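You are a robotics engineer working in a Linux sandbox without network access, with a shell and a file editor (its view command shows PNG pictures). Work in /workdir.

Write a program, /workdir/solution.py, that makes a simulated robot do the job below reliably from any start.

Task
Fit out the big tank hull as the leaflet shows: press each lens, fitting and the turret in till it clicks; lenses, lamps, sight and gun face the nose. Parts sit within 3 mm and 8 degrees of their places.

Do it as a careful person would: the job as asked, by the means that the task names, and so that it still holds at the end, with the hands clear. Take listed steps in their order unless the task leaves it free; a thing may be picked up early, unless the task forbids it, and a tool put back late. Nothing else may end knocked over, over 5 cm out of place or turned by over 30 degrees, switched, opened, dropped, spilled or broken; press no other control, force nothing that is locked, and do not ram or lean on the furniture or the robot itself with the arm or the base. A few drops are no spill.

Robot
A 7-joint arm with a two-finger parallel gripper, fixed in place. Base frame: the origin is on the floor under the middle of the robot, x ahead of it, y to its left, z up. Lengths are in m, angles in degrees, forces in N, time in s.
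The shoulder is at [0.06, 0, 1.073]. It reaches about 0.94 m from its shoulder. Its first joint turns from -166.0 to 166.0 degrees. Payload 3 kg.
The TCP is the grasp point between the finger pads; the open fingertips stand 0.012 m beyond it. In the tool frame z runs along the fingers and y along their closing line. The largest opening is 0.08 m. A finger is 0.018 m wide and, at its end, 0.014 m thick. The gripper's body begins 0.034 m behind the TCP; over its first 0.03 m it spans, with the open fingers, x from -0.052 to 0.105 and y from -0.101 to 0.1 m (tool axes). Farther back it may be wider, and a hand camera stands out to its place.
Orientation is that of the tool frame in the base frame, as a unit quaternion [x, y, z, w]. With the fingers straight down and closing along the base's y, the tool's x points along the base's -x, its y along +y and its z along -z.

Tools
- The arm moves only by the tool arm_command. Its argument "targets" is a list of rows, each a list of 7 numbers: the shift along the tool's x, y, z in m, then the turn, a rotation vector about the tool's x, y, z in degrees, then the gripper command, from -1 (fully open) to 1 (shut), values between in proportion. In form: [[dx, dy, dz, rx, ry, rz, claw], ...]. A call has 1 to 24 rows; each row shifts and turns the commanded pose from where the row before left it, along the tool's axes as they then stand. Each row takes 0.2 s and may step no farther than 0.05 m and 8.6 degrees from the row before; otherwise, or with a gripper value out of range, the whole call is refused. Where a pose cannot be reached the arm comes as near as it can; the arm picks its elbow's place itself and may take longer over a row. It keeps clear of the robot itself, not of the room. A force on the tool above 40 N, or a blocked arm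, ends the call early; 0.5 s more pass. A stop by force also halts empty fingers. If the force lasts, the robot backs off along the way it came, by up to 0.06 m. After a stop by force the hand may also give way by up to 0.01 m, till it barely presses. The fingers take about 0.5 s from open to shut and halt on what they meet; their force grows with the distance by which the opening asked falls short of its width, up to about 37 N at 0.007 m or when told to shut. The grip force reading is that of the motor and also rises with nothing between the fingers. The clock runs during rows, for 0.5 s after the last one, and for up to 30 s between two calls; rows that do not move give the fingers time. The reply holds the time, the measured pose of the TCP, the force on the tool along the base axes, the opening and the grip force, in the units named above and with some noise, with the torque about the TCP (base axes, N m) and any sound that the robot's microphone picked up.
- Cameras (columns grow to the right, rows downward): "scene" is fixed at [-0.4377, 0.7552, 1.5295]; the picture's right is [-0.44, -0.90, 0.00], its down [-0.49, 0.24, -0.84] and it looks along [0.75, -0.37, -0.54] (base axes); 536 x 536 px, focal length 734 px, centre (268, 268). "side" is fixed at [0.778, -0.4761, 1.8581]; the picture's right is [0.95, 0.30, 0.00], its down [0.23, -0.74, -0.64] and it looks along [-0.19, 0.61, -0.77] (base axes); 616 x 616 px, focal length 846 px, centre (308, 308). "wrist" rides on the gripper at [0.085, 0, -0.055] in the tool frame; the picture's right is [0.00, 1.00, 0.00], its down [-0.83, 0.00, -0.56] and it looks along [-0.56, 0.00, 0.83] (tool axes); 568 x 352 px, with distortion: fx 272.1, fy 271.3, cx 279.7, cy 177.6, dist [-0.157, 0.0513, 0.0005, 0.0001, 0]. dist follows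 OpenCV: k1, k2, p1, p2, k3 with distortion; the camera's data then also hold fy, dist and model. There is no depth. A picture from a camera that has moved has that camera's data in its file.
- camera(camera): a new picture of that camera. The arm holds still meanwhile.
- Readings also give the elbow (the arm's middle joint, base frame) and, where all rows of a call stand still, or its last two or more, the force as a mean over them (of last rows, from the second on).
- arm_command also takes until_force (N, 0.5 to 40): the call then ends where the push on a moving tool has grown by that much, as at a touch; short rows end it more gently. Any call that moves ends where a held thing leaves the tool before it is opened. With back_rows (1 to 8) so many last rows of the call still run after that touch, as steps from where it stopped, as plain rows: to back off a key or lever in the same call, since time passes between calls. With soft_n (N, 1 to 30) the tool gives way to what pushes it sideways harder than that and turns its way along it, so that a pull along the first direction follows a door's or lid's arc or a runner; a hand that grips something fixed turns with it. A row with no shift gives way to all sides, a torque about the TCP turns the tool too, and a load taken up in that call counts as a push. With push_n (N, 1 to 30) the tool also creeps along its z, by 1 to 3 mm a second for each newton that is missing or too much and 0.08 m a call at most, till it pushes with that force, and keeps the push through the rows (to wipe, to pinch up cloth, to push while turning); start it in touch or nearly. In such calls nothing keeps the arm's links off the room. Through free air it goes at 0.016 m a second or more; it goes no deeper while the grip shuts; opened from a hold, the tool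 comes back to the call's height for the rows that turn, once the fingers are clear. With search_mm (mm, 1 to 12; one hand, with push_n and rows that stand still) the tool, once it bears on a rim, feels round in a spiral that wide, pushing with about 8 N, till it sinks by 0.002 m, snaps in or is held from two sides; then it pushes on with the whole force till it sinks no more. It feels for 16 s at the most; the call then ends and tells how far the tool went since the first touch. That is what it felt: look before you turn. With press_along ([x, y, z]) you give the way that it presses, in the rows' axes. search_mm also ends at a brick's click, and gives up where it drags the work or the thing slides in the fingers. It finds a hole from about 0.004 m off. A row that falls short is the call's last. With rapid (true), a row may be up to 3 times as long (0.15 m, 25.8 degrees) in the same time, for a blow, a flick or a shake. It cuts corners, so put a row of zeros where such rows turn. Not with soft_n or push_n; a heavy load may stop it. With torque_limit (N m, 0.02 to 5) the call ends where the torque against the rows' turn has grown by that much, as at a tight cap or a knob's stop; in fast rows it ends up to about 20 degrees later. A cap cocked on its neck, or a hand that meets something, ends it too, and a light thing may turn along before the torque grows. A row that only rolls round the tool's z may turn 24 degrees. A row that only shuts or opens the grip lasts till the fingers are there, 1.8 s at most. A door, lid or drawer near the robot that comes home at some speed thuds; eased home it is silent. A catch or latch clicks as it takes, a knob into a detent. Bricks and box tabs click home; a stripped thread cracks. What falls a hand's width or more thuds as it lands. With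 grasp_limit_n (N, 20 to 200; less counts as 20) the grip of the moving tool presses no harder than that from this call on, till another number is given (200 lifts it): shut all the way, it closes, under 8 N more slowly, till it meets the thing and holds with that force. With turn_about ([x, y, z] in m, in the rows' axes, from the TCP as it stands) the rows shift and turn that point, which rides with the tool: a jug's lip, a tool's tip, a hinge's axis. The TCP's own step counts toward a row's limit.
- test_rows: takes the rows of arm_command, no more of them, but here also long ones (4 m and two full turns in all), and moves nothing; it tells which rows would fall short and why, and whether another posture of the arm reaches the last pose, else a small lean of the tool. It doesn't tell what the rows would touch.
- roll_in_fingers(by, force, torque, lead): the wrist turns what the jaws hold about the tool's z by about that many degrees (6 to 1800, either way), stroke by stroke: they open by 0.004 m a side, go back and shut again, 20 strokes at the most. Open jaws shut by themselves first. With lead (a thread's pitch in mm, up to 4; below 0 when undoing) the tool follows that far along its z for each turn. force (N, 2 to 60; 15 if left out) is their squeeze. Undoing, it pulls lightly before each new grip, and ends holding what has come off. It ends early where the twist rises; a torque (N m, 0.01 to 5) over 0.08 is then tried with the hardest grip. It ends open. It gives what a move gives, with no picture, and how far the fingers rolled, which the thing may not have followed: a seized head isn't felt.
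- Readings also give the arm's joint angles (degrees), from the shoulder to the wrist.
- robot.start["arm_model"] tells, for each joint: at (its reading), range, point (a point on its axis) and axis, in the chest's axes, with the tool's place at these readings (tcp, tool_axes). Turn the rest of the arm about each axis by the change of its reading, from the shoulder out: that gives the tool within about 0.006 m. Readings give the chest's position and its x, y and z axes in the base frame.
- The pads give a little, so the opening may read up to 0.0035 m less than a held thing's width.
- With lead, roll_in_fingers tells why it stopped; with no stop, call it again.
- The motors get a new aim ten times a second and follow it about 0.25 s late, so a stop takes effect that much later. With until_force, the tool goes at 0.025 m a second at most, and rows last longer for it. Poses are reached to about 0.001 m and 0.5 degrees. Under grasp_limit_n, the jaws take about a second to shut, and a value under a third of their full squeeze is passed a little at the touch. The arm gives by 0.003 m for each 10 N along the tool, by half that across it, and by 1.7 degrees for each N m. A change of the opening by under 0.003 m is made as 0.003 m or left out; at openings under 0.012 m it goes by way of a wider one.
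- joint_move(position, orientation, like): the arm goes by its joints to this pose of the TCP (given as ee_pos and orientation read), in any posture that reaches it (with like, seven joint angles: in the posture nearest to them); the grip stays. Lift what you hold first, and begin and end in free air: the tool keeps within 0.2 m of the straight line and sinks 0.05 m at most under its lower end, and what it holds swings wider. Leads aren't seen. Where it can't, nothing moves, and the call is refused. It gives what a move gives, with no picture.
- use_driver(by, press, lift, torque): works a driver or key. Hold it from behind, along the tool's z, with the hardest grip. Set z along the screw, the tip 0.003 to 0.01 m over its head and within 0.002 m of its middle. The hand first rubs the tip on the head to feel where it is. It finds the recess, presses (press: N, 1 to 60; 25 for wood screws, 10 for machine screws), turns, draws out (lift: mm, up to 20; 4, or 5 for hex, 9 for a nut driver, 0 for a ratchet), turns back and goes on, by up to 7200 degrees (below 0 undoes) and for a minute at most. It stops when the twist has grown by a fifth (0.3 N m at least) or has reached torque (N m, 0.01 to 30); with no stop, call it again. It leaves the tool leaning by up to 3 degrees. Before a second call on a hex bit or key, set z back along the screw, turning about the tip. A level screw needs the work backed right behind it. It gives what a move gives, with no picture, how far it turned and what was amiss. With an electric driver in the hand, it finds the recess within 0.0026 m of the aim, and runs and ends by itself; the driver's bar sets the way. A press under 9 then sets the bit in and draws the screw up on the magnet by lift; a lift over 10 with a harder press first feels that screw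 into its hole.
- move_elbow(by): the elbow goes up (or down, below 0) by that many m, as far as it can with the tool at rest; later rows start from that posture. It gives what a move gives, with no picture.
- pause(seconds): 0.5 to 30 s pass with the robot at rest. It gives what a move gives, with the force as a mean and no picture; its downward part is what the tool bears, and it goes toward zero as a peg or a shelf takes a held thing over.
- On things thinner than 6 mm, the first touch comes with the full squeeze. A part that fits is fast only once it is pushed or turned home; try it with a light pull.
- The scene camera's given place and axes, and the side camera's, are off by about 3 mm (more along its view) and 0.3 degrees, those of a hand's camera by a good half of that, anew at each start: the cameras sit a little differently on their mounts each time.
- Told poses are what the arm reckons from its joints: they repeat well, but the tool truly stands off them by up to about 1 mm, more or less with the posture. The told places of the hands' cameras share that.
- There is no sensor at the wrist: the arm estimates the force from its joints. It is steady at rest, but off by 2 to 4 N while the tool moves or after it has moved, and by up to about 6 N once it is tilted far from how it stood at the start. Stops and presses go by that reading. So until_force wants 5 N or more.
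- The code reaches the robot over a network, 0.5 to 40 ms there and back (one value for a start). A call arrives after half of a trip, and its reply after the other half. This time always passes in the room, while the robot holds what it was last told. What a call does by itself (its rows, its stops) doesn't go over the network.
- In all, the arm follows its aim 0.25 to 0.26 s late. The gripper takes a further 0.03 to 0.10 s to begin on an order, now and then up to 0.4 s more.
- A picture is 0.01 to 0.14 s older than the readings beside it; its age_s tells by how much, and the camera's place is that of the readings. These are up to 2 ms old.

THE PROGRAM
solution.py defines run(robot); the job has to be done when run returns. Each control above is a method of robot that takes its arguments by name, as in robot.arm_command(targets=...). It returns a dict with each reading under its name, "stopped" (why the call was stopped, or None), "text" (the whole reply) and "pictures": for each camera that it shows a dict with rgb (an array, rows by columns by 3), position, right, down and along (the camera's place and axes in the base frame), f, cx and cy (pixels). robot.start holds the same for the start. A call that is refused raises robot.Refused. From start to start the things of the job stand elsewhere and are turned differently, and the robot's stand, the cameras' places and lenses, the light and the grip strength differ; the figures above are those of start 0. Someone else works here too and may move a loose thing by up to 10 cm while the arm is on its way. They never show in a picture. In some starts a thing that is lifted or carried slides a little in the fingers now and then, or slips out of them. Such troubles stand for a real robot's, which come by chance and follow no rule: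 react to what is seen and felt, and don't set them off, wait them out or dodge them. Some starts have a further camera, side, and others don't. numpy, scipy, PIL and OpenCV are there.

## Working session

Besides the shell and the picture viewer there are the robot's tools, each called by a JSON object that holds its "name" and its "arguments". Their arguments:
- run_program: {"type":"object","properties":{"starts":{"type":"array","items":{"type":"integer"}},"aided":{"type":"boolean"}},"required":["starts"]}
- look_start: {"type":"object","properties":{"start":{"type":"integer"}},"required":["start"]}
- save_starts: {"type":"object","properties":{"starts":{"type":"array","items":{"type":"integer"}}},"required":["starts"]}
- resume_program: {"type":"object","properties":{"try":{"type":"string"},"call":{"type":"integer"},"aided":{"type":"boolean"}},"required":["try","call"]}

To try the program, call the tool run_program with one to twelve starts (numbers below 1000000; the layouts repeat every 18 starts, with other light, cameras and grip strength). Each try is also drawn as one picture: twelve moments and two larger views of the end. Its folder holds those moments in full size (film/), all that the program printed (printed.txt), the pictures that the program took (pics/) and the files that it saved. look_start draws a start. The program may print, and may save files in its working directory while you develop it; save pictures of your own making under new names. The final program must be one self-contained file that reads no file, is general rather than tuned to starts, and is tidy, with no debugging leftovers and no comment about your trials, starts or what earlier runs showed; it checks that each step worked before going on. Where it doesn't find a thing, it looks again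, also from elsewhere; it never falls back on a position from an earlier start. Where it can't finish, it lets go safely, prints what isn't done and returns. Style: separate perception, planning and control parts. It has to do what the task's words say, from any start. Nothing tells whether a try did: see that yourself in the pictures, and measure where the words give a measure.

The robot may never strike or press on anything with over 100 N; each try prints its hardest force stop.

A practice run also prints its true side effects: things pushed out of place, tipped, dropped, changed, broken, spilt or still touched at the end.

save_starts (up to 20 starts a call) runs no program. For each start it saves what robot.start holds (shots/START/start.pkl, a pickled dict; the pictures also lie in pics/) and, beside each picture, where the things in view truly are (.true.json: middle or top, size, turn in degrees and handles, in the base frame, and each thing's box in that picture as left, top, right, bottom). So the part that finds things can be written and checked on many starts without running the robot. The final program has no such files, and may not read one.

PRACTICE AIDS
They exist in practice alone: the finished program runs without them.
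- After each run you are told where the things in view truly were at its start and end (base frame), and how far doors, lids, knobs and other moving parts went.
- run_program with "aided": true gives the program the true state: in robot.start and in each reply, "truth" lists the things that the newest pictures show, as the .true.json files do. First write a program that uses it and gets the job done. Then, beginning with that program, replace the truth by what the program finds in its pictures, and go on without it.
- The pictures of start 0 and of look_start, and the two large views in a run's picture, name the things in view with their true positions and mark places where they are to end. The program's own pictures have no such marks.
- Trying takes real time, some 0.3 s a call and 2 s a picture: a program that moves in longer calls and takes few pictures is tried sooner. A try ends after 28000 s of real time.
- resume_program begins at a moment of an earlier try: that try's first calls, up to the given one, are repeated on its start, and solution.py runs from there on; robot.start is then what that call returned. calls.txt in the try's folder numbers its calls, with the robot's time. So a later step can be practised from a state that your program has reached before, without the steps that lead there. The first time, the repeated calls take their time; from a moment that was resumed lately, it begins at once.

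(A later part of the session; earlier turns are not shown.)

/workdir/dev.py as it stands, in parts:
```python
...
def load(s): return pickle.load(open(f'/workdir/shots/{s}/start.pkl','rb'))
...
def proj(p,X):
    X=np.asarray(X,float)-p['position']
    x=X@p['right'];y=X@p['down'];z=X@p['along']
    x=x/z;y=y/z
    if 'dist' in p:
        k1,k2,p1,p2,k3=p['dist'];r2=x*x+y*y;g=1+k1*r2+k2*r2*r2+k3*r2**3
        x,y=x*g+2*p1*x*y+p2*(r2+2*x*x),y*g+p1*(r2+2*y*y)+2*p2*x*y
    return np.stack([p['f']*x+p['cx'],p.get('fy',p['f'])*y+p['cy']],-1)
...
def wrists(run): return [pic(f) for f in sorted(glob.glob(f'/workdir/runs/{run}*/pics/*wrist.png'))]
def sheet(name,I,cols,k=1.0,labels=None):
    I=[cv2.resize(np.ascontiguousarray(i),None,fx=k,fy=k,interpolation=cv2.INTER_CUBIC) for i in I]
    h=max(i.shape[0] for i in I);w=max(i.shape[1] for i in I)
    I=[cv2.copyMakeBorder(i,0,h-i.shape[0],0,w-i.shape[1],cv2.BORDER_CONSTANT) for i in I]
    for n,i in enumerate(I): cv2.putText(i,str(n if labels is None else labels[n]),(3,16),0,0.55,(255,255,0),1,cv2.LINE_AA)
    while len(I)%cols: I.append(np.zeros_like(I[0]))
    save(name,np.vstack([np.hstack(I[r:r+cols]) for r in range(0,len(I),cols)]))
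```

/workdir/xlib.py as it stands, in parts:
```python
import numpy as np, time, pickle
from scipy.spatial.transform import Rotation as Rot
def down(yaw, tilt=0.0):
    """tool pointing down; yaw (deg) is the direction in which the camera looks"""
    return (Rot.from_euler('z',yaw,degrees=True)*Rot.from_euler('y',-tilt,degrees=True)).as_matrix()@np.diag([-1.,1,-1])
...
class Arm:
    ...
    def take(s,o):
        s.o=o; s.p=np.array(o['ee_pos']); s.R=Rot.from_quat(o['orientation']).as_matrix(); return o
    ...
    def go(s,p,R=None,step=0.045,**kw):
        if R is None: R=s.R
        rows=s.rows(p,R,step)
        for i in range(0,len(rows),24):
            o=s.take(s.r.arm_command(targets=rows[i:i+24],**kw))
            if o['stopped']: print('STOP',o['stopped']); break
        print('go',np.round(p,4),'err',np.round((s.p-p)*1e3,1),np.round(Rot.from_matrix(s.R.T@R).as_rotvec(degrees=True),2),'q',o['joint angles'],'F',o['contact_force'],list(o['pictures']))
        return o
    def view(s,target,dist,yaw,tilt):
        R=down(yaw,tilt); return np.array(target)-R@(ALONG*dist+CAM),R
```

View /workdir/v/a.png

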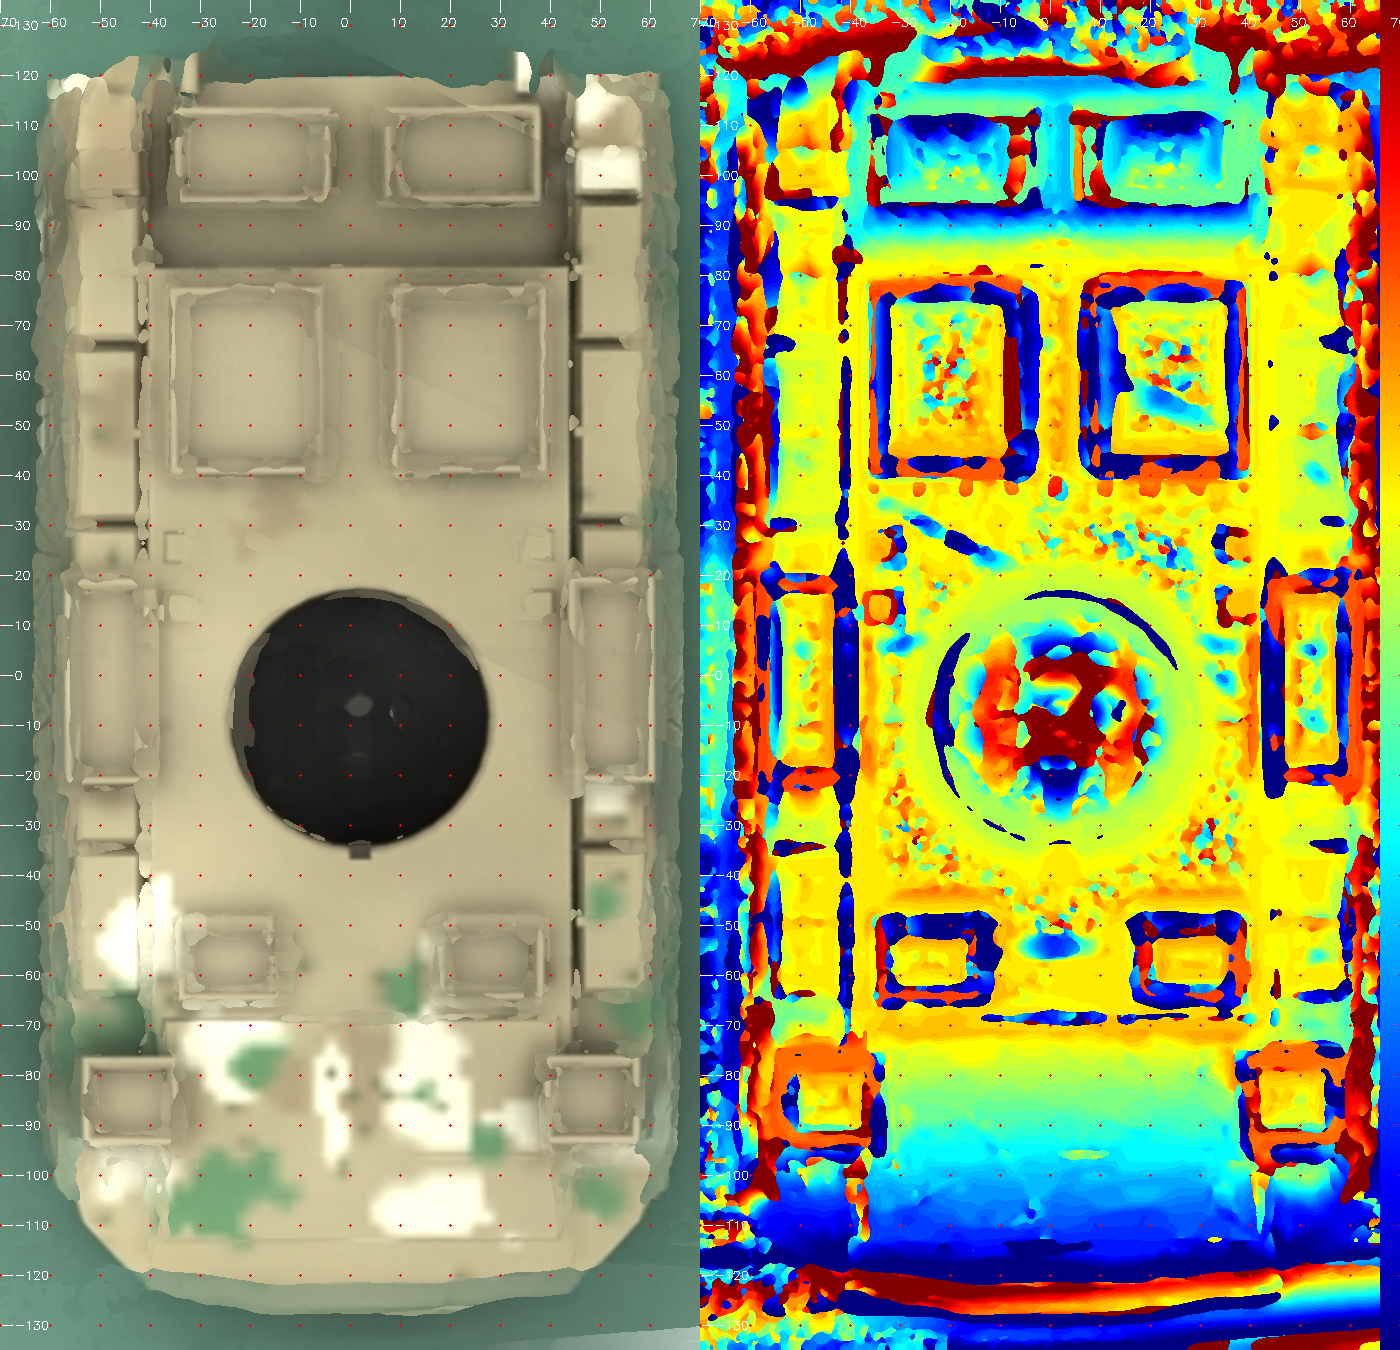

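```bash
cd /workdir; cat > solution.py <<'E'
E
cat xlib.py > solution.py; cat >> solution.py <<'E'
def run(robot):
    a=Arm(robot)
    import io,contextlib
    H=np.array([0.505,0.32,0.795])
    with contextlib.redirect_stdout(io.StringIO()):
        a.go([0.40,0.4,0.90],down(40,0))
    for c in (-1,-0.5,0,0.3,0.5,0.7,1,0.5,0.6,0.55,0.45,-1):
        o=a.take(robot.arm_command(targets=[[0,0,0,0,0,0,c]]))
        print(c,o['opening'],o['finger_force'],o['t'],o['ee_pos'])
        if c in (-1,-0.5,0,0.5,1): robot.camera(camera='wrist')
    # side views of the turret and of the hand
    with contextlib.redirect_stdout(io.StringIO()):
        a.go([0.45,0.2,0.90],down(0,0))
        a.go([0.42,0.05,0.90],down(0,40))
        for t,d,y,tl in [([0.78,0.16,0.77],0.22,20,40),([0.78,0.16,0.77],0.17,-20,30)]:
            p,R=a.view(t,d,y,tl); p[2]=max(p[2],0.85); a.go(p,R); robot.camera(camera='wrist'); robot.camera(camera='side'); robot.camera(camera='scene')
    print(robot.test_rows(targets=[[-0.3,0,0,0,0,0,-1]]))
E
```

```text
(no output)
```

{"name": "run_program", "arguments": {"starts": [8]}}

```text
start 8: the program ran to its end; ended at 24 s after 31 calls; force stops 0; side effects: none; picture: runs/005_start8/film.png
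truly, at the start (base frame, m): big tank hull middle [0.505, 0.32, 0.769], turned -50.0 degrees; foil lens block middle [0.275, 0.4, 0.752], turned -56.0 degrees; foil lens block middle [0.567, 0.146, 0.752], turned -61.0 degrees; model headlamp middle [0.238, 0.465, 0.753], turned -68.0 degrees; model headlamp middle [0.601, 0.097, 0.753], turned -45.0 degrees; big stowage locker middle [0.345, 0.441, 0.752], turned -57.0 degrees; big stowage locker middle [0.622, 0.19, 0.752], turned -59.0 degrees; engine grille middle [0.302, 0.514, 0.752], turned -65.0 degrees; engine grille middle [0.688, 0.226, 0.752], turned -51.0 degrees; model fuel drum middle [0.416, 0.488, 0.756], turned -54.0 degrees; model fuel drum middle [0.744, 0.264, 0.756], turned -60.0 degrees; big gun turret middle [0.741, 0.127, 0.767], turned -55.0 degrees; foil gun sight middle [0.636, 0.042, 0.753], turned -60.0 degrees; round cupola middle [0.375, 0.557, 0.751], turned -60.0 degrees; blue kitting tray middle [0.326, 0.482, 0.747], turned -60.0 degrees
truly, at the end (base frame, m): big tank hull middle [0.505, 0.32, 0.769], turned -50.0 degrees; foil lens block middle [0.275, 0.4, 0.752], turned -56.0 degrees; foil lens block middle [0.567, 0.146, 0.752], turned -61.0 degrees; model headlamp middle [0.238, 0.465, 0.753], turned -68.0 degrees; model headlamp middle [0.601, 0.097, 0.753], turned -45.0 degrees; big stowage locker middle [0.345, 0.441, 0.752], turned -57.0 degrees; big stowage locker middle [0.622, 0.19, 0.752], turned -59.0 degrees; engine grille middle [0.302, 0.514, 0.752], turned -65.0 degrees; engine grille middle [0.688, 0.226, 0.752], turned -51.0 degrees; model fuel drum middle [0.416, 0.488, 0.756], turned -54.0 degrees; model fuel drum middle [0.744, 0.264, 0.756],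 turned -60.0 degrees; big gun turret middle [0.741, 0.127, 0.767], turned -55.0 degrees; foil gun sight middle [0.636, 0.042, 0.753], turned -60.0 degrees; round cupola middle [0.375, 0.557, 0.751], turned -60.0 degrees; blue kitting tray middle [0.69, 0.153, 0.747], turned -55.0 degrees; leaflet middle [0.719, 0.5, 0.883], turned -42.0 degrees
-1 0.0799 0.1 3.6 [0.3996, 0.4007, 0.8998]
-0.5 0.0601 0.0 5.2 [0.4003, 0.3998, 0.9001]
0 0.04 0.2 6.4 [0.4003, 0.3998, 0.9001]
0.3 0.0281 0.1 7.3 [0.4003, 0.3998, 0.9001]
0.5 0.0202 0.1 8.2 [0.4003, 0.3998, 0.9001]
0.7 0.0119 0.1 9.2 [0.4003, 0.3998, 0.9001]
1 0.0 25.0 10.1 [0.4003, 0.3998, 0.9001]
0.5 0.0202 0.1 11.0 [0.4003, 0.3998, 0.9001]
0.6 0.0158 0.0 12.0 [0.4003, 0.3998, 0.9001]
0.55 0.0191 0.1 13.2 [0.4003, 0.3998, 0.9001]
0.45 0.022 0.0 14.4 [0.4003, 0.3998, 0.9001]
-1 0.0796 0.0 15.5 [0.4003, 0.3998, 0.9001]
{'stopped': None, 'text': 'would fall short: row 1 (row 1: joint 1 at its end (1 is at the shoulder); short by 0.056 m and 0.0 degrees; no clear posture reaches the last pose from here)', 'would fall short': 'row 1 (row 1: joint 1 at its end (1 is at the shoulder); short by 0.056 m and 0.0 degrees; no clear posture reaches the last pose from here)', 'pictures': {}}
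```

```bash
cd /workdir; python3 -c "
from dev import *
W=wrists('005')
I=[W[1]['rgb'][200:352,40:250],W[3]['rgb'][200:352,175:385],W[5]['rgb'][200:352,175:385]]
I=[cv2.resize(i,None,fx=3,fy=3,interpolation=cv2.INTER_CUBIC) for i in I]
I+=[cv2.resize(W[i]['rgb'][::-1,::-1][100:252,180:390],None,fx=3,fy=3,interpolation=cv2.INTER_CUBIC) for i in (6,7)]
p=load(2)['pictures']['scene']['rgb'][60:187,200:375]
I.append(cv2.resize(p,None,fx=3.6,fy=3.6,interpolation=cv2.INTER_CUBIC))
sheet('a',I,3,1)
"
```

```text
(no output)
```

View /workdir/v/a.png

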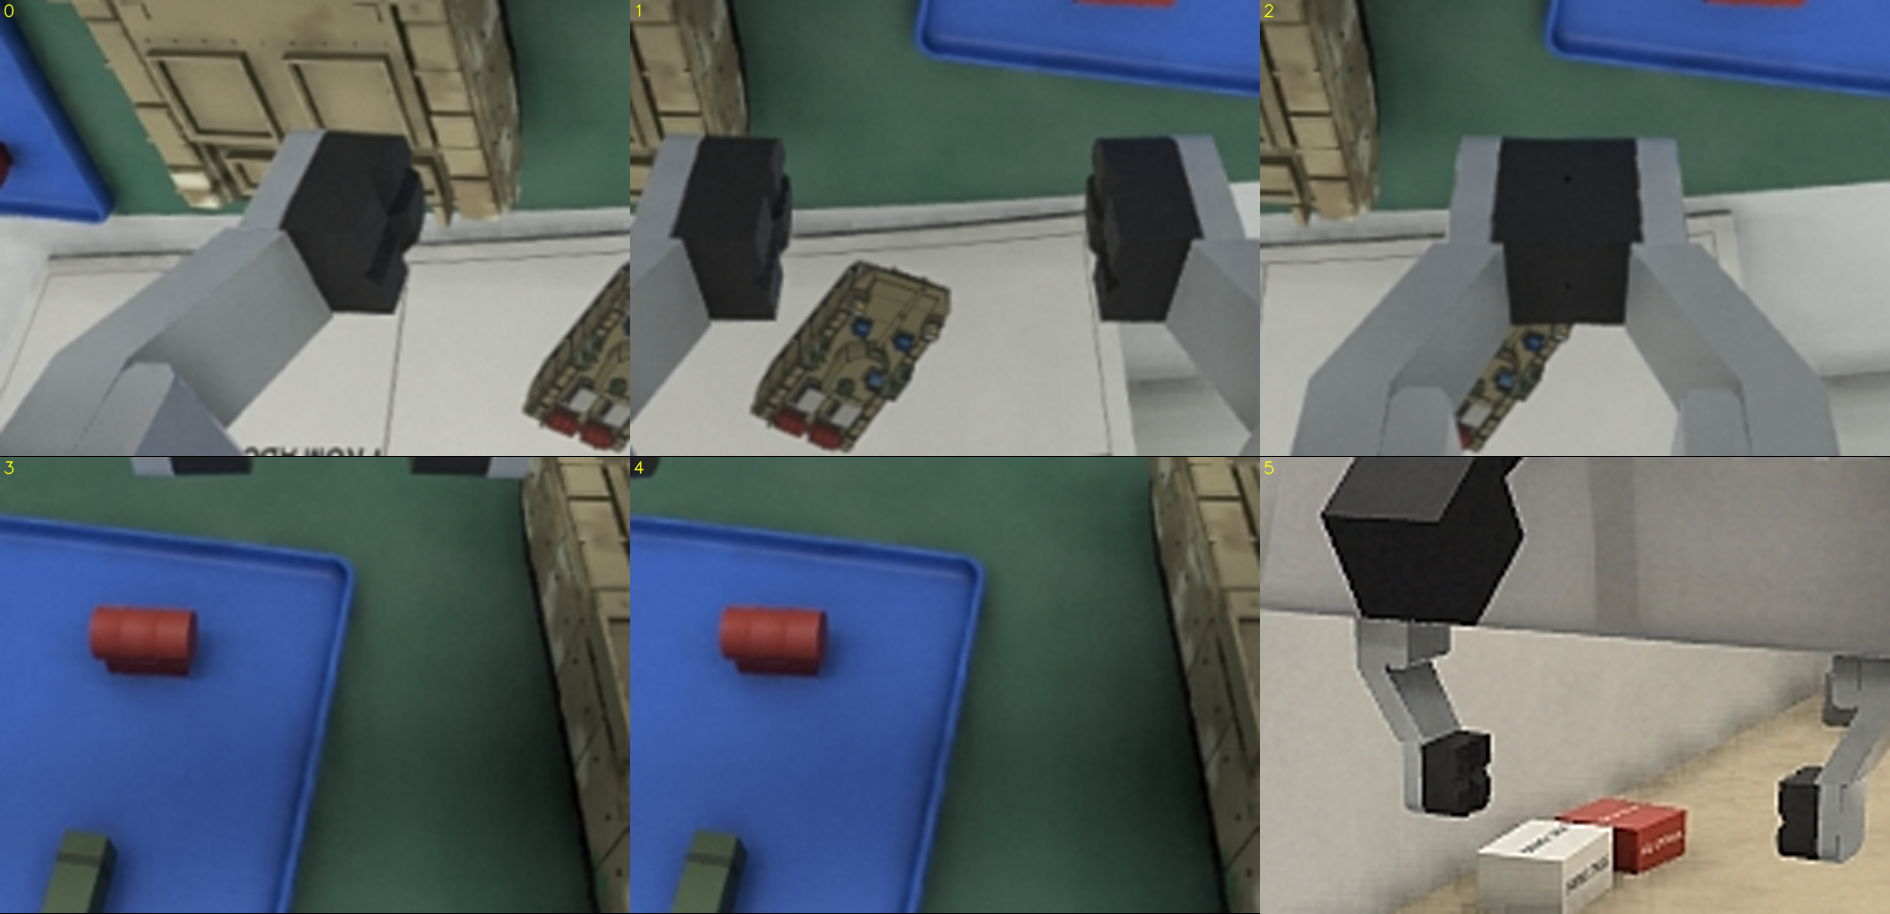

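```bash
cd /workdir; cut -c1-260 runs/005_start8/calls.txt | tail -14; cat runs/005_start8/pics/*wrist.json | tr '}' '\n' | cut -c1-150 | tail -3; ls runs/005_start8/film
```

```text
18 14.4 s arm_command
19 15.5 s arm_command
20 15.5 s camera
21 17.1 s arm_command
22 19.8 s arm_command
23 21.7 s arm_command
24 21.7 s camera
25 21.7 s camera
26 21.7 s camera
27 23.5 s arm_command
28 23.5 s camera
29 23.5 s camera
30 23.5 s camera
31 23.6 s test_rows
{"position": [0.3366, 0.3445, 0.9547], "right": [-0.6418, 0.7668, 0.0012], "down": [0.6342, 0.5298, 0.5631], "along": [0.4311, 0.3621, -0.8264], "f": 
{"position": [0.582, 0.0868, 0.8365], "right": [-0.3375, 0.9414, 0.0022], "down": [0.2646, 0.0926, 0.9599], "along": [0.9034, 0.3244, -0.2803], "f": 2
{"position": [0.6381, 0.2123, 0.8563], "right": [0.3387, 0.9409, 0.0007], "down": [0.4093, -0.148, 0.9003], "along": [0.8472, -0.3047, -0.4353], "f": 
00_0s.png
01_5s.png
02_5s.png
03_11s.png
04_11s.png
05_17s.png
06_17s.png
07_22s.png
08_22s.png
09_24s.png
10_24s.png
11_24s.png
```

View /workdir/runs/005_start8/film.png

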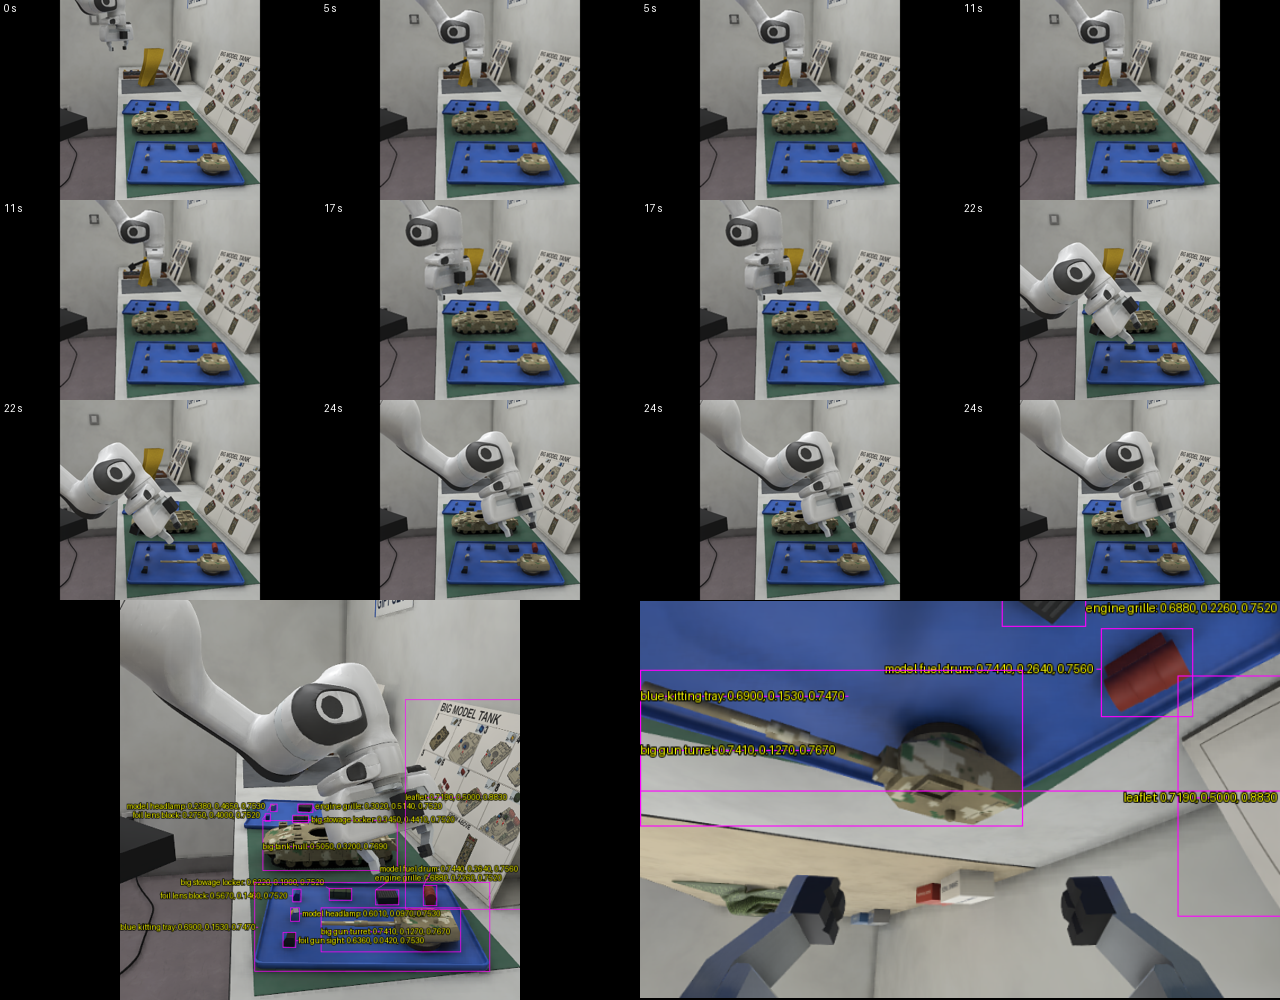

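```bash
cd /workdir; sed -i 's/^        print(.go.,np.round/        if VERB: print("go",np.round/; s/^import numpy as np, time, pickle/import numpy as np, time, pickle\nVERB=False/' xlib.py; cat xlib.py > solution.py; cat >> solution.py <<'E'
def run(robot):
    a=Arm(robot); L=[]
    T=robot.start['truth']
    def snap():
        o=robot.camera(camera='wrist'); L.append((a.o,o['pictures']['wrist'],o.get('truth')))
    h=[x for x in T if 'hull' in x['name']][0]; H=np.array(h['centre']); H[2]=0.795
    y0=np.degrees(np.arctan2(H[1],H[0]-0.06))
    a.go([*H[:2],0.98],down(y0,0))
    for dy,tl,d in [(0,0,.16),(45,0,.16),(90,0,.16),(135,0,.16),(90,-15,.17),(0,-20,.17),(0,15,.17),(-45,0,.16),(-90,0,.16),(-90,-15,.17),(0,0,.25)]:
        p,R=a.view(H,d,y0+dy,tl); a.go(p,R); snap()
    for c in (-0.5,0,0.5,0.7,-1):
        a.take(robot.arm_command(targets=[[0,0,0,0,0,0,c]])); snap()
    for ang in (-25,25):
        r=0.6; p=[0.06+r*np.cos(np.radians(y0+ang)),r*np.sin(np.radians(y0+ang)),0.9]
        a.go(p,down(y0+ang,0)); snap()
    pickle.dump((robot.start,L),open('log.pkl','wb'))
E
```

```text
(no output)
```

{"name": "run_program", "arguments": {"starts": [3,6], "aided": true}}

```text
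start 3: the program ran to its end; ended at 31 s after 37 calls; force stops 0; side effects: none; picture: runs/006_start3/film.png
truly, at the start (base frame, m): big tank hull middle [0.609, 0.222, 0.769], turned -47.0 degrees; foil lens block middle [0.364, 0.304, 0.752], turned -40.0 degrees; foil lens block middle [0.663, 0.001, 0.752], turned -43.0 degrees; model headlamp middle [0.31, 0.356, 0.753], turned -52.0 degrees; model headlamp middle [0.711, -0.035, 0.753], turned -27.0 degrees; big stowage locker middle [0.42, 0.361, 0.752], turned -41.0 degrees; big stowage locker middle [0.702, 0.06, 0.752], turned -41.0 degrees; engine grille middle [0.359, 0.42, 0.752], turned -49.0 degrees; engine grille middle [0.753, 0.115, 0.752], turned -33.0 degrees; model fuel drum middle [0.475, 0.425, 0.756], turned -38.0 degrees; model fuel drum middle [0.796, 0.168, 0.756], turned -42.0 degrees; big gun turret middle [0.835, 0.037, 0.767], turned -37.0 degrees; foil gun sight middle [0.762, -0.077, 0.753], turned -42.0 degrees; round cupola middle [0.418, 0.481, 0.751], turned -44.0 degrees
truly, at the end (base frame, m): big tank hull middle [0.609, 0.222, 0.769], turned -47.0 degrees; foil lens block middle [0.364, 0.304, 0.752], turned -40.0 degrees; foil lens block middle [0.663, 0.001, 0.752], turned -43.0 degrees; model headlamp middle [0.31, 0.356, 0.753], turned -52.0 degrees; model headlamp middle [0.711, -0.035, 0.753], turned -27.0 degrees; big stowage locker middle [0.42, 0.361, 0.752], turned -41.0 degrees; big stowage locker middle [0.702, 0.06, 0.752], turned -41.0 degrees; engine grille middle [0.359, 0.42, 0.752], turned -49.0 degrees; engine grille middle [0.753, 0.115, 0.752], turned -33.0 degrees; model fuel drum middle [0.475, 0.425, 0.756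], turned -38.0 degrees; model fuel drum middle [0.796, 0.168, 0.756], turned -42.0 degrees; big gun turret middle [0.835, 0.037, 0.767], turned -37.0 degrees; foil gun sight middle [0.762, -0.077, 0.753], turned -42.0 degrees; round cupola middle [0.418, 0.481, 0.751], turned -44.0 degrees; blue kitting tray middle [0.391, 0.396, 0.747], turned -44.0 degrees; leaflet middle [0.773, 0.438, 0.883], turned -42.0 degrees

start 6: the program ran to its end; ended at 33 s after 37 calls; force stops 0; side effects: none; picture: runs/006_start6/film.png
truly, at the start (base frame, m): big tank hull middle [0.635, -0.21, 0.769], turned -79.0 degrees; foil lens block middle [0.591, 0.0, 0.752], turned -80.0 degrees; foil lens block middle [0.522, -0.38, 0.752], turned -97.0 degrees; model headlamp middle [0.583, 0.075, 0.753], turned -92.0 degrees; model headlamp middle [0.521, -0.44, 0.753], turned -81.0 degrees; big stowage locker middle [0.67, 0.009, 0.752], turned -81.0 degrees; big stowage locker middle [0.592, -0.376, 0.752], turned -95.0 degrees; engine grille middle [0.662, 0.093, 0.752], turned -89.0 degrees; engine grille middle [0.667, -0.384, 0.752], turned -87.0 degrees; model fuel drum middle [0.754, 0.022, 0.756], turned -78.0 degrees; model fuel drum middle [0.735, -0.387, 0.756], turned -96.0 degrees; big gun turret middle [0.653, -0.496, 0.767], turned -91.0 degrees; foil gun sight middle [0.518, -0.505, 0.753], turned -96.0 degrees; round cupola middle [0.746, 0.102, 0.751], turned -84.0 degrees; blue kitting tray middle [0.671, 0.054, 0.747], turned -84.0 degrees
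truly, at the end (base frame, m): big tank hull middle [0.635, -0.21, 0.769], turned -79.0 degrees; foil lens block middle [0.591, 0.0, 0.752], turned -80.0 degrees; foil lens block middle [0.522, -0.38, 0.752], turned -97.0 degrees; model headlamp middle [0.583, 0.075, 0.753], turned -92.0 degrees; model headlamp middle [0.521, -0.44, 0.753], turned -81.0 degrees; big stowage locker middle [0.67, 0.009, 0.752], turned -81.0 degrees; big stowage locker middle [0.592, -0.376, 0.752], turned -95.0 degrees; engine grille middle [0.662, 0.093, 0.752], turned -89.0 degrees; engine grille middle [0.667, -0.384, 0.752], turned -87.0 degrees; model fuel drum middle [0.754, 0.022, 0.756], turned -78.0 degrees; model fuel drum middle [0.735, -0.387, 0.756], turned -96.0 degrees; big gun turret middle [0.653, -0.496, 0.767], turned -91.0 degrees; foil gun sight middle [0.518, -0.505, 0.753], turned -96.0 degrees; round cupola middle [0.746, 0.102, 0.751], turned -84.0 degrees; blue kitting tray middle [0.671, 0.054, 0.747], turned -84.0 degrees; leaflet middle [0.921, -0.186, 0.883], turned -90.0 degrees
```

```bash
cd /workdir; ls runs/006_start3 . ; python3 -c "
from ba import *
np.set_printoptions(suppress=True,precision=2,linewidth=170)
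for s in (3,6):
    st,L=pickle.load(open(glob.glob(f'runs/006_start{s}/**/log.pkl',recursive=True)[0],'rb'))
    for o,p,t in [(st,st['pictures']['wrist'],0)]+L:
        R=Rot.from_quat(o['orientation']).as_matrix(); A=np.stack([p['right'],p['down'],p['along']],1)
        e=p['position']-o['ee_pos']-R@[0.085,0,-0.055]
        M=R.T@A
        a=np.radians(34.17);M0=np.array([[0,1,0],[-np.cos(a),0,-np.sin(a)],[-np.sin(a),0,np.cos(a)]]).T
        print(np.array(o['ee_pos']),'base',e*1e3,'tool',R.T@e*1e3,'rot',Rot.from_matrix(M@M0.T).as_rotvec(degrees=True),o['joint angles'],p['age_s'])
"
```

```text
.:
Z.npy
ba.py
cal4.pkl
dev.py
m1.py
pics
runs
shots
solution.py
start0
v
xlib.py

runs/006_start3:
calls.txt
film
film.png
log.pkl
pics
printed.txt
solution.py
[0.4  0.02 1.03] base [-0.3 -1.3  0. ] tool [ 0.3 -1.3 -0. ] rot [ 0.01 -0.04  0.07] [3.5, -34.9, 0.5, 158.1, 0.3, 56.8, 3.7] 0.091
[0.6  0.22 0.87] base [-0.11 -1.32  0.23] tool [ 0.59 -1.18 -0.24] rot [-0.03 -0.05  0.12] [13.5, 23.0, 8.6, 119.5, -5.1, 37.6, 3.4] 0.115
[0.61 0.22 0.87] base [-0.11 -1.48  0.25] tool [ 1.41 -0.48 -0.25] rot [ 0.03 -0.13  0.03] [5.8, 23.9, 16.0, 118.8, -10.2, 38.6, -38.4] 0.106
[0.61 0.22 0.87] base [ 0.13 -1.46  0.18] tool [ 1.41  0.43 -0.18] rot [-0.   -0.16  0.07] [-1.6, 25.6, 23.5, 117.9, -16.2, 39.3, -79.8] 0.111
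[0.61 0.22 0.87] base [-0.01 -1.26 -0.1 ] tool [0.49 1.16 0.09] rot [-0.05  0.01  0.07] [-9.0, 27.9, 31.5, 117.0, -21.9, 40.6, -120.3] 0.092
[0.6  0.23 0.88] base [-0.   -1.22 -0.04] tool [1.08 0.45 0.33] rot [-0.13 -0.03  0.03] [9.4, 24.6, 17.4, 115.9, -31.7, 46.0, -63.0] 0.107
[0.63 0.23 0.88] base [-0.02 -1.05  0.03] tool [ 0.41 -0.96  0.11] rot [ 0.05 -0.06  0.05] [14.9, 35.8, 8.4, 93.7, -4.7, 70.9, 2.7] 0.119
[0.58 0.21 0.87] base [-0.08 -1.11 -0.05] tool [ 0.49 -1.   -0.07] rot [0.02 0.03 0.04] [14.1, 16.7, 6.9, 135.4, -8.4, 13.3, 6.4] 0.111
[0.6  0.22 0.87] base [ 0.19 -1.07  0.1 ] tool [-0.59 -0.91 -0.1 ] rot [ 0.08 -0.03  0.11] [22.5, 22.8, -0.2, 119.3, 0.2, 37.7, 45.4] 0.115
[0.61 0.23 0.87] base [-0.14 -0.86 -0.09] tool [-0.75 -0.45  0.09] rot [ 0.   -0.13  0.04] [30.0, 23.9, -7.7, 118.0, 4.9, 38.7, 87.1] 0.107
[0.61 0.21 0.88] base [-0.15 -1.19  0.1 ] tool [-0.99 -0.6  -0.36] rot [-0.05 -0.06  0.04] [18.6, 23.5, -0.4, 116.5, 22.1, 43.2, 69.0] 0.097
[0.56 0.2  0.95] base [-0.11 -1.21  0.1 ] tool [ 0.56 -1.08 -0.1 ] rot [-0.06  0.04  0.13] [15.8, 7.7, 6.2, 128.8, -1.0, 43.5, 0.8] 0.108
[0.56 0.2  0.95] base [-0.05 -1.27  0.1 ] tool [ 0.52 -1.16 -0.1 ] rot [-0.07  0.03  0.04] [15.8, 7.7, 6.2, 128.8, -1.0, 43.5, 0.8] 0.102
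[0.56 0.2  0.95] base [-0.05 -1.27  0.1 ] tool [ 0.52 -1.16 -0.1 ] rot [-0.07  0.03  0.04] [15.8, 7.7, 6.2, 128.8, -1.0, 43.5, 0.8] 0.12
[0.56 0.2  0.95] base [-0.05 -1.27  0.1 ] tool [ 0.52 -1.16 -0.1 ] rot [-0.07  0.03  0.04] [15.8, 7.7, 6.2, 128.8, -1.0, 43.5, 0.8] 0.114
[0.56 0.2  0.95] base [-0.05 -1.27  0.1 ] tool [ 0.52 -1.16 -0.1 ] rot [-0.07  0.03  0.04] [15.8, 7.7, 6.2, 128.8, -1.0, 43.5, 0.8] 0.088
[0.56 0.2  0.95] base [-0.05 -1.27  0.1 ] tool [ 0.52 -1.16 -0.1 ] rot [-0.07  0.03  0.04] [15.8, 7.7, 6.2, 128.8, -1.0, 43.5, 0.8] 0.105
[ 0.66 -0.03  0.9 ] base [-0.13 -1.23 -0.26] tool [ 0.07 -1.24  0.27] rot [-0.   -0.05  0.13] [1.9, 21.6, -5.0, 116.3, 2.4, 42.2, -1.6] 0.102
[0.47 0.44 0.9 ] base [-0.27 -1.21  0.36] tool [ 1.07 -0.62 -0.36] rot [-0.02 -0.    0.03] [31.3, 22.7, 16.3, 115.6, -9.5, 43.0, 6.3] 0.113
[0.46 0.03 1.05] base [-1.39 -0.5   0.17] tool [ 1.39 -0.5  -0.17] rot [-0.14 -0.01 -0.05] [3.5, -24.0, 0.7, 146.5, 0.3, 57.4, 3.9] 0.089
[ 0.63 -0.21  0.87] base [-1.53 -0.21  0.37] tool [ 1.36 -0.72 -0.37] rot [-0.15  0.   -0.08] [-10.4, 26.0, -10.0, 114.7, 7.1, 39.9, -4.8] 0.086
[ 0.63 -0.21  0.87] base [-1.14 -0.07  0.26] tool [ 1.06  0.42 -0.26] rot [-0.06 -0.02 -0.02] [-18.0, 25.8, -2.4, 114.5, 1.1, 39.7, -46.2] 0.087
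[ 0.63 -0.22  0.87] base [-1.51 -0.14  0.04] tool [ 0.64  1.37 -0.04] rot [-0.13 -0.15  0.03] [-26.1, 26.3, 5.7, 113.6, -3.7, 40.3, -88.1] 0.101
[ 0.64 -0.21  0.87] base [-1.08 -0.59  0.37] tool [ 0.09  1.23 -0.37] rot [ 0.   -0.18 -0.1 ] [-33.1, 27.5, 13.4, 112.7, -9.8, 40.8, -128.5] 0.101
[ 0.64 -0.2   0.88] base [-1.08 -0.3   0.2 ] tool [ 0.68  0.9  -0.02] rot [ 0.04 -0.16 -0.08] [-14.8, 26.3, -1.4, 112.0, -20.5, 44.9, -70.9] 0.092
[ 0.65 -0.22  0.88] base [-1.46 -0.69  0.15] tool [ 1.12 -1.15  0.24] rot [-0.13  0.   -0.14] [-12.3, 39.1, -9.7, 88.1, 6.4, 73.2, -3.9] 0.101
[ 0.6  -0.2   0.88] base [-1.33 -0.3   0.38] tool [ 1.01 -0.74 -0.67] rot [-0.14  0.06 -0.06] [-10.1, 19.0, -9.0, 131.4, 9.2, 15.1, -6.7] 0.103
[ 0.63 -0.2   0.87] base [-1.48 -0.24  0.06] tool [ 0.41 -1.44 -0.05] rot [ 0.01  0.09 -0.05] [-1.2, 27.3, -19.1, 114.0, 13.2, 40.9, 36.5] 0.093
[ 0.64 -0.21  0.87] base [-1.25 -0.17 -0.26] tool [-0.59 -1.12  0.26] rot [ 0.11  0.04 -0.02] [6.2, 29.3, -26.9, 113.1, 19.1, 42.0, 78.0] 0.094
[ 0.63 -0.22  0.88] base [-1.31 -0.36  0.18] tool [-0.71 -1.1  -0.38] rot [ 0.01  0.06 -0.02] [-5.6, 28.0, -19.9, 111.1, 33.4, 48.6, 62.7] 0.103
[ 0.58 -0.19  0.95] base [-1.58 -0.08 -0.13] tool [ 1.46 -0.62  0.13] rot [-0.07 -0.05 -0.08] [-5.3, 10.9, -15.0, 124.7, 4.0, 44.7, -3.0] 0.079
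[ 0.58 -0.19  0.95] base [-1.48  0.02 -0.13] tool [ 1.4  -0.49  0.13] rot [-0.09 -0.05 -0.03] [-5.2, 10.9, -15.0, 124.6, 4.0, 44.7, -2.9] 0.083
[ 0.58 -0.19  0.95] base [-1.48  0.02 -0.13] tool [ 1.4  -0.49  0.13] rot [-0.08 -0.05 -0.03] [-5.2, 10.9, -15.0, 124.6, 4.0, 44.7, -2.9] 0.076
[ 0.58 -0.19  0.95] base [-1.48  0.02 -0.13] tool [ 1.4  -0.49  0.13] rot [-0.08 -0.05 -0.03] [-5.2, 10.9, -15.0, 124.6, 4.0, 44.7, -2.9] 0.103
[ 0.58 -0.19  0.95] base [-1.48  0.02 -0.13] tool [ 1.4  -0.49  0.13] rot [-0.08 -0.05 -0.02] [-5.2, 10.9, -15.0, 124.6, 4.0, 44.7, -2.9] 0.097
[ 0.58 -0.19  0.95] base [-1.48  0.02 -0.13] tool [ 1.4  -0.49  0.13] rot [-0.08 -0.05 -0.03] [-5.2, 10.9, -15.0, 124.6, 4.0, 44.7, -2.9] 0.1
[ 0.48 -0.42  0.9 ] base [-1.54 -0.5   0.07] tool [ 0.72 -1.45 -0.06] rot [-0.09 -0.04 -0.02] [-22.3, 23.3, -23.7, 116.2, 13.3, 42.9, -8.7] 0.079
[0.66 0.05 0.9 ] base [-1.34 -0.07 -0.06] tool [1.34 0.05 0.07] rot [-0.11 -0.11  0.01] [9.8, 21.9, -4.9, 116.1, 2.2, 42.4, -1.4] 0.089
```

```bash
cd /workdir; python3 -c "
from ba import *
C,d=pickle.load(open('cal4.pkl','rb'))
Rh=Rot.from_euler('z',-50,degrees=True).as_matrix()
I=[]
for loc,views in (((0.028,-0.0565),(0,4,9,13)),((0.048,-0.085),(0,4,8,17))):
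  for v in views:
    p=C[v]; u=proj(p,np.array([0.505,0.32,0.797])+Rh@[*loc,0])
    I.append(cv2.getRectSubPix(p['rgb'],(64,56),(float(int(u[0])+.5),float(int(u[1])+.5)))[::-1,::-1])
sheet('a',I,4,7)
"
```

```text
(no output)
```

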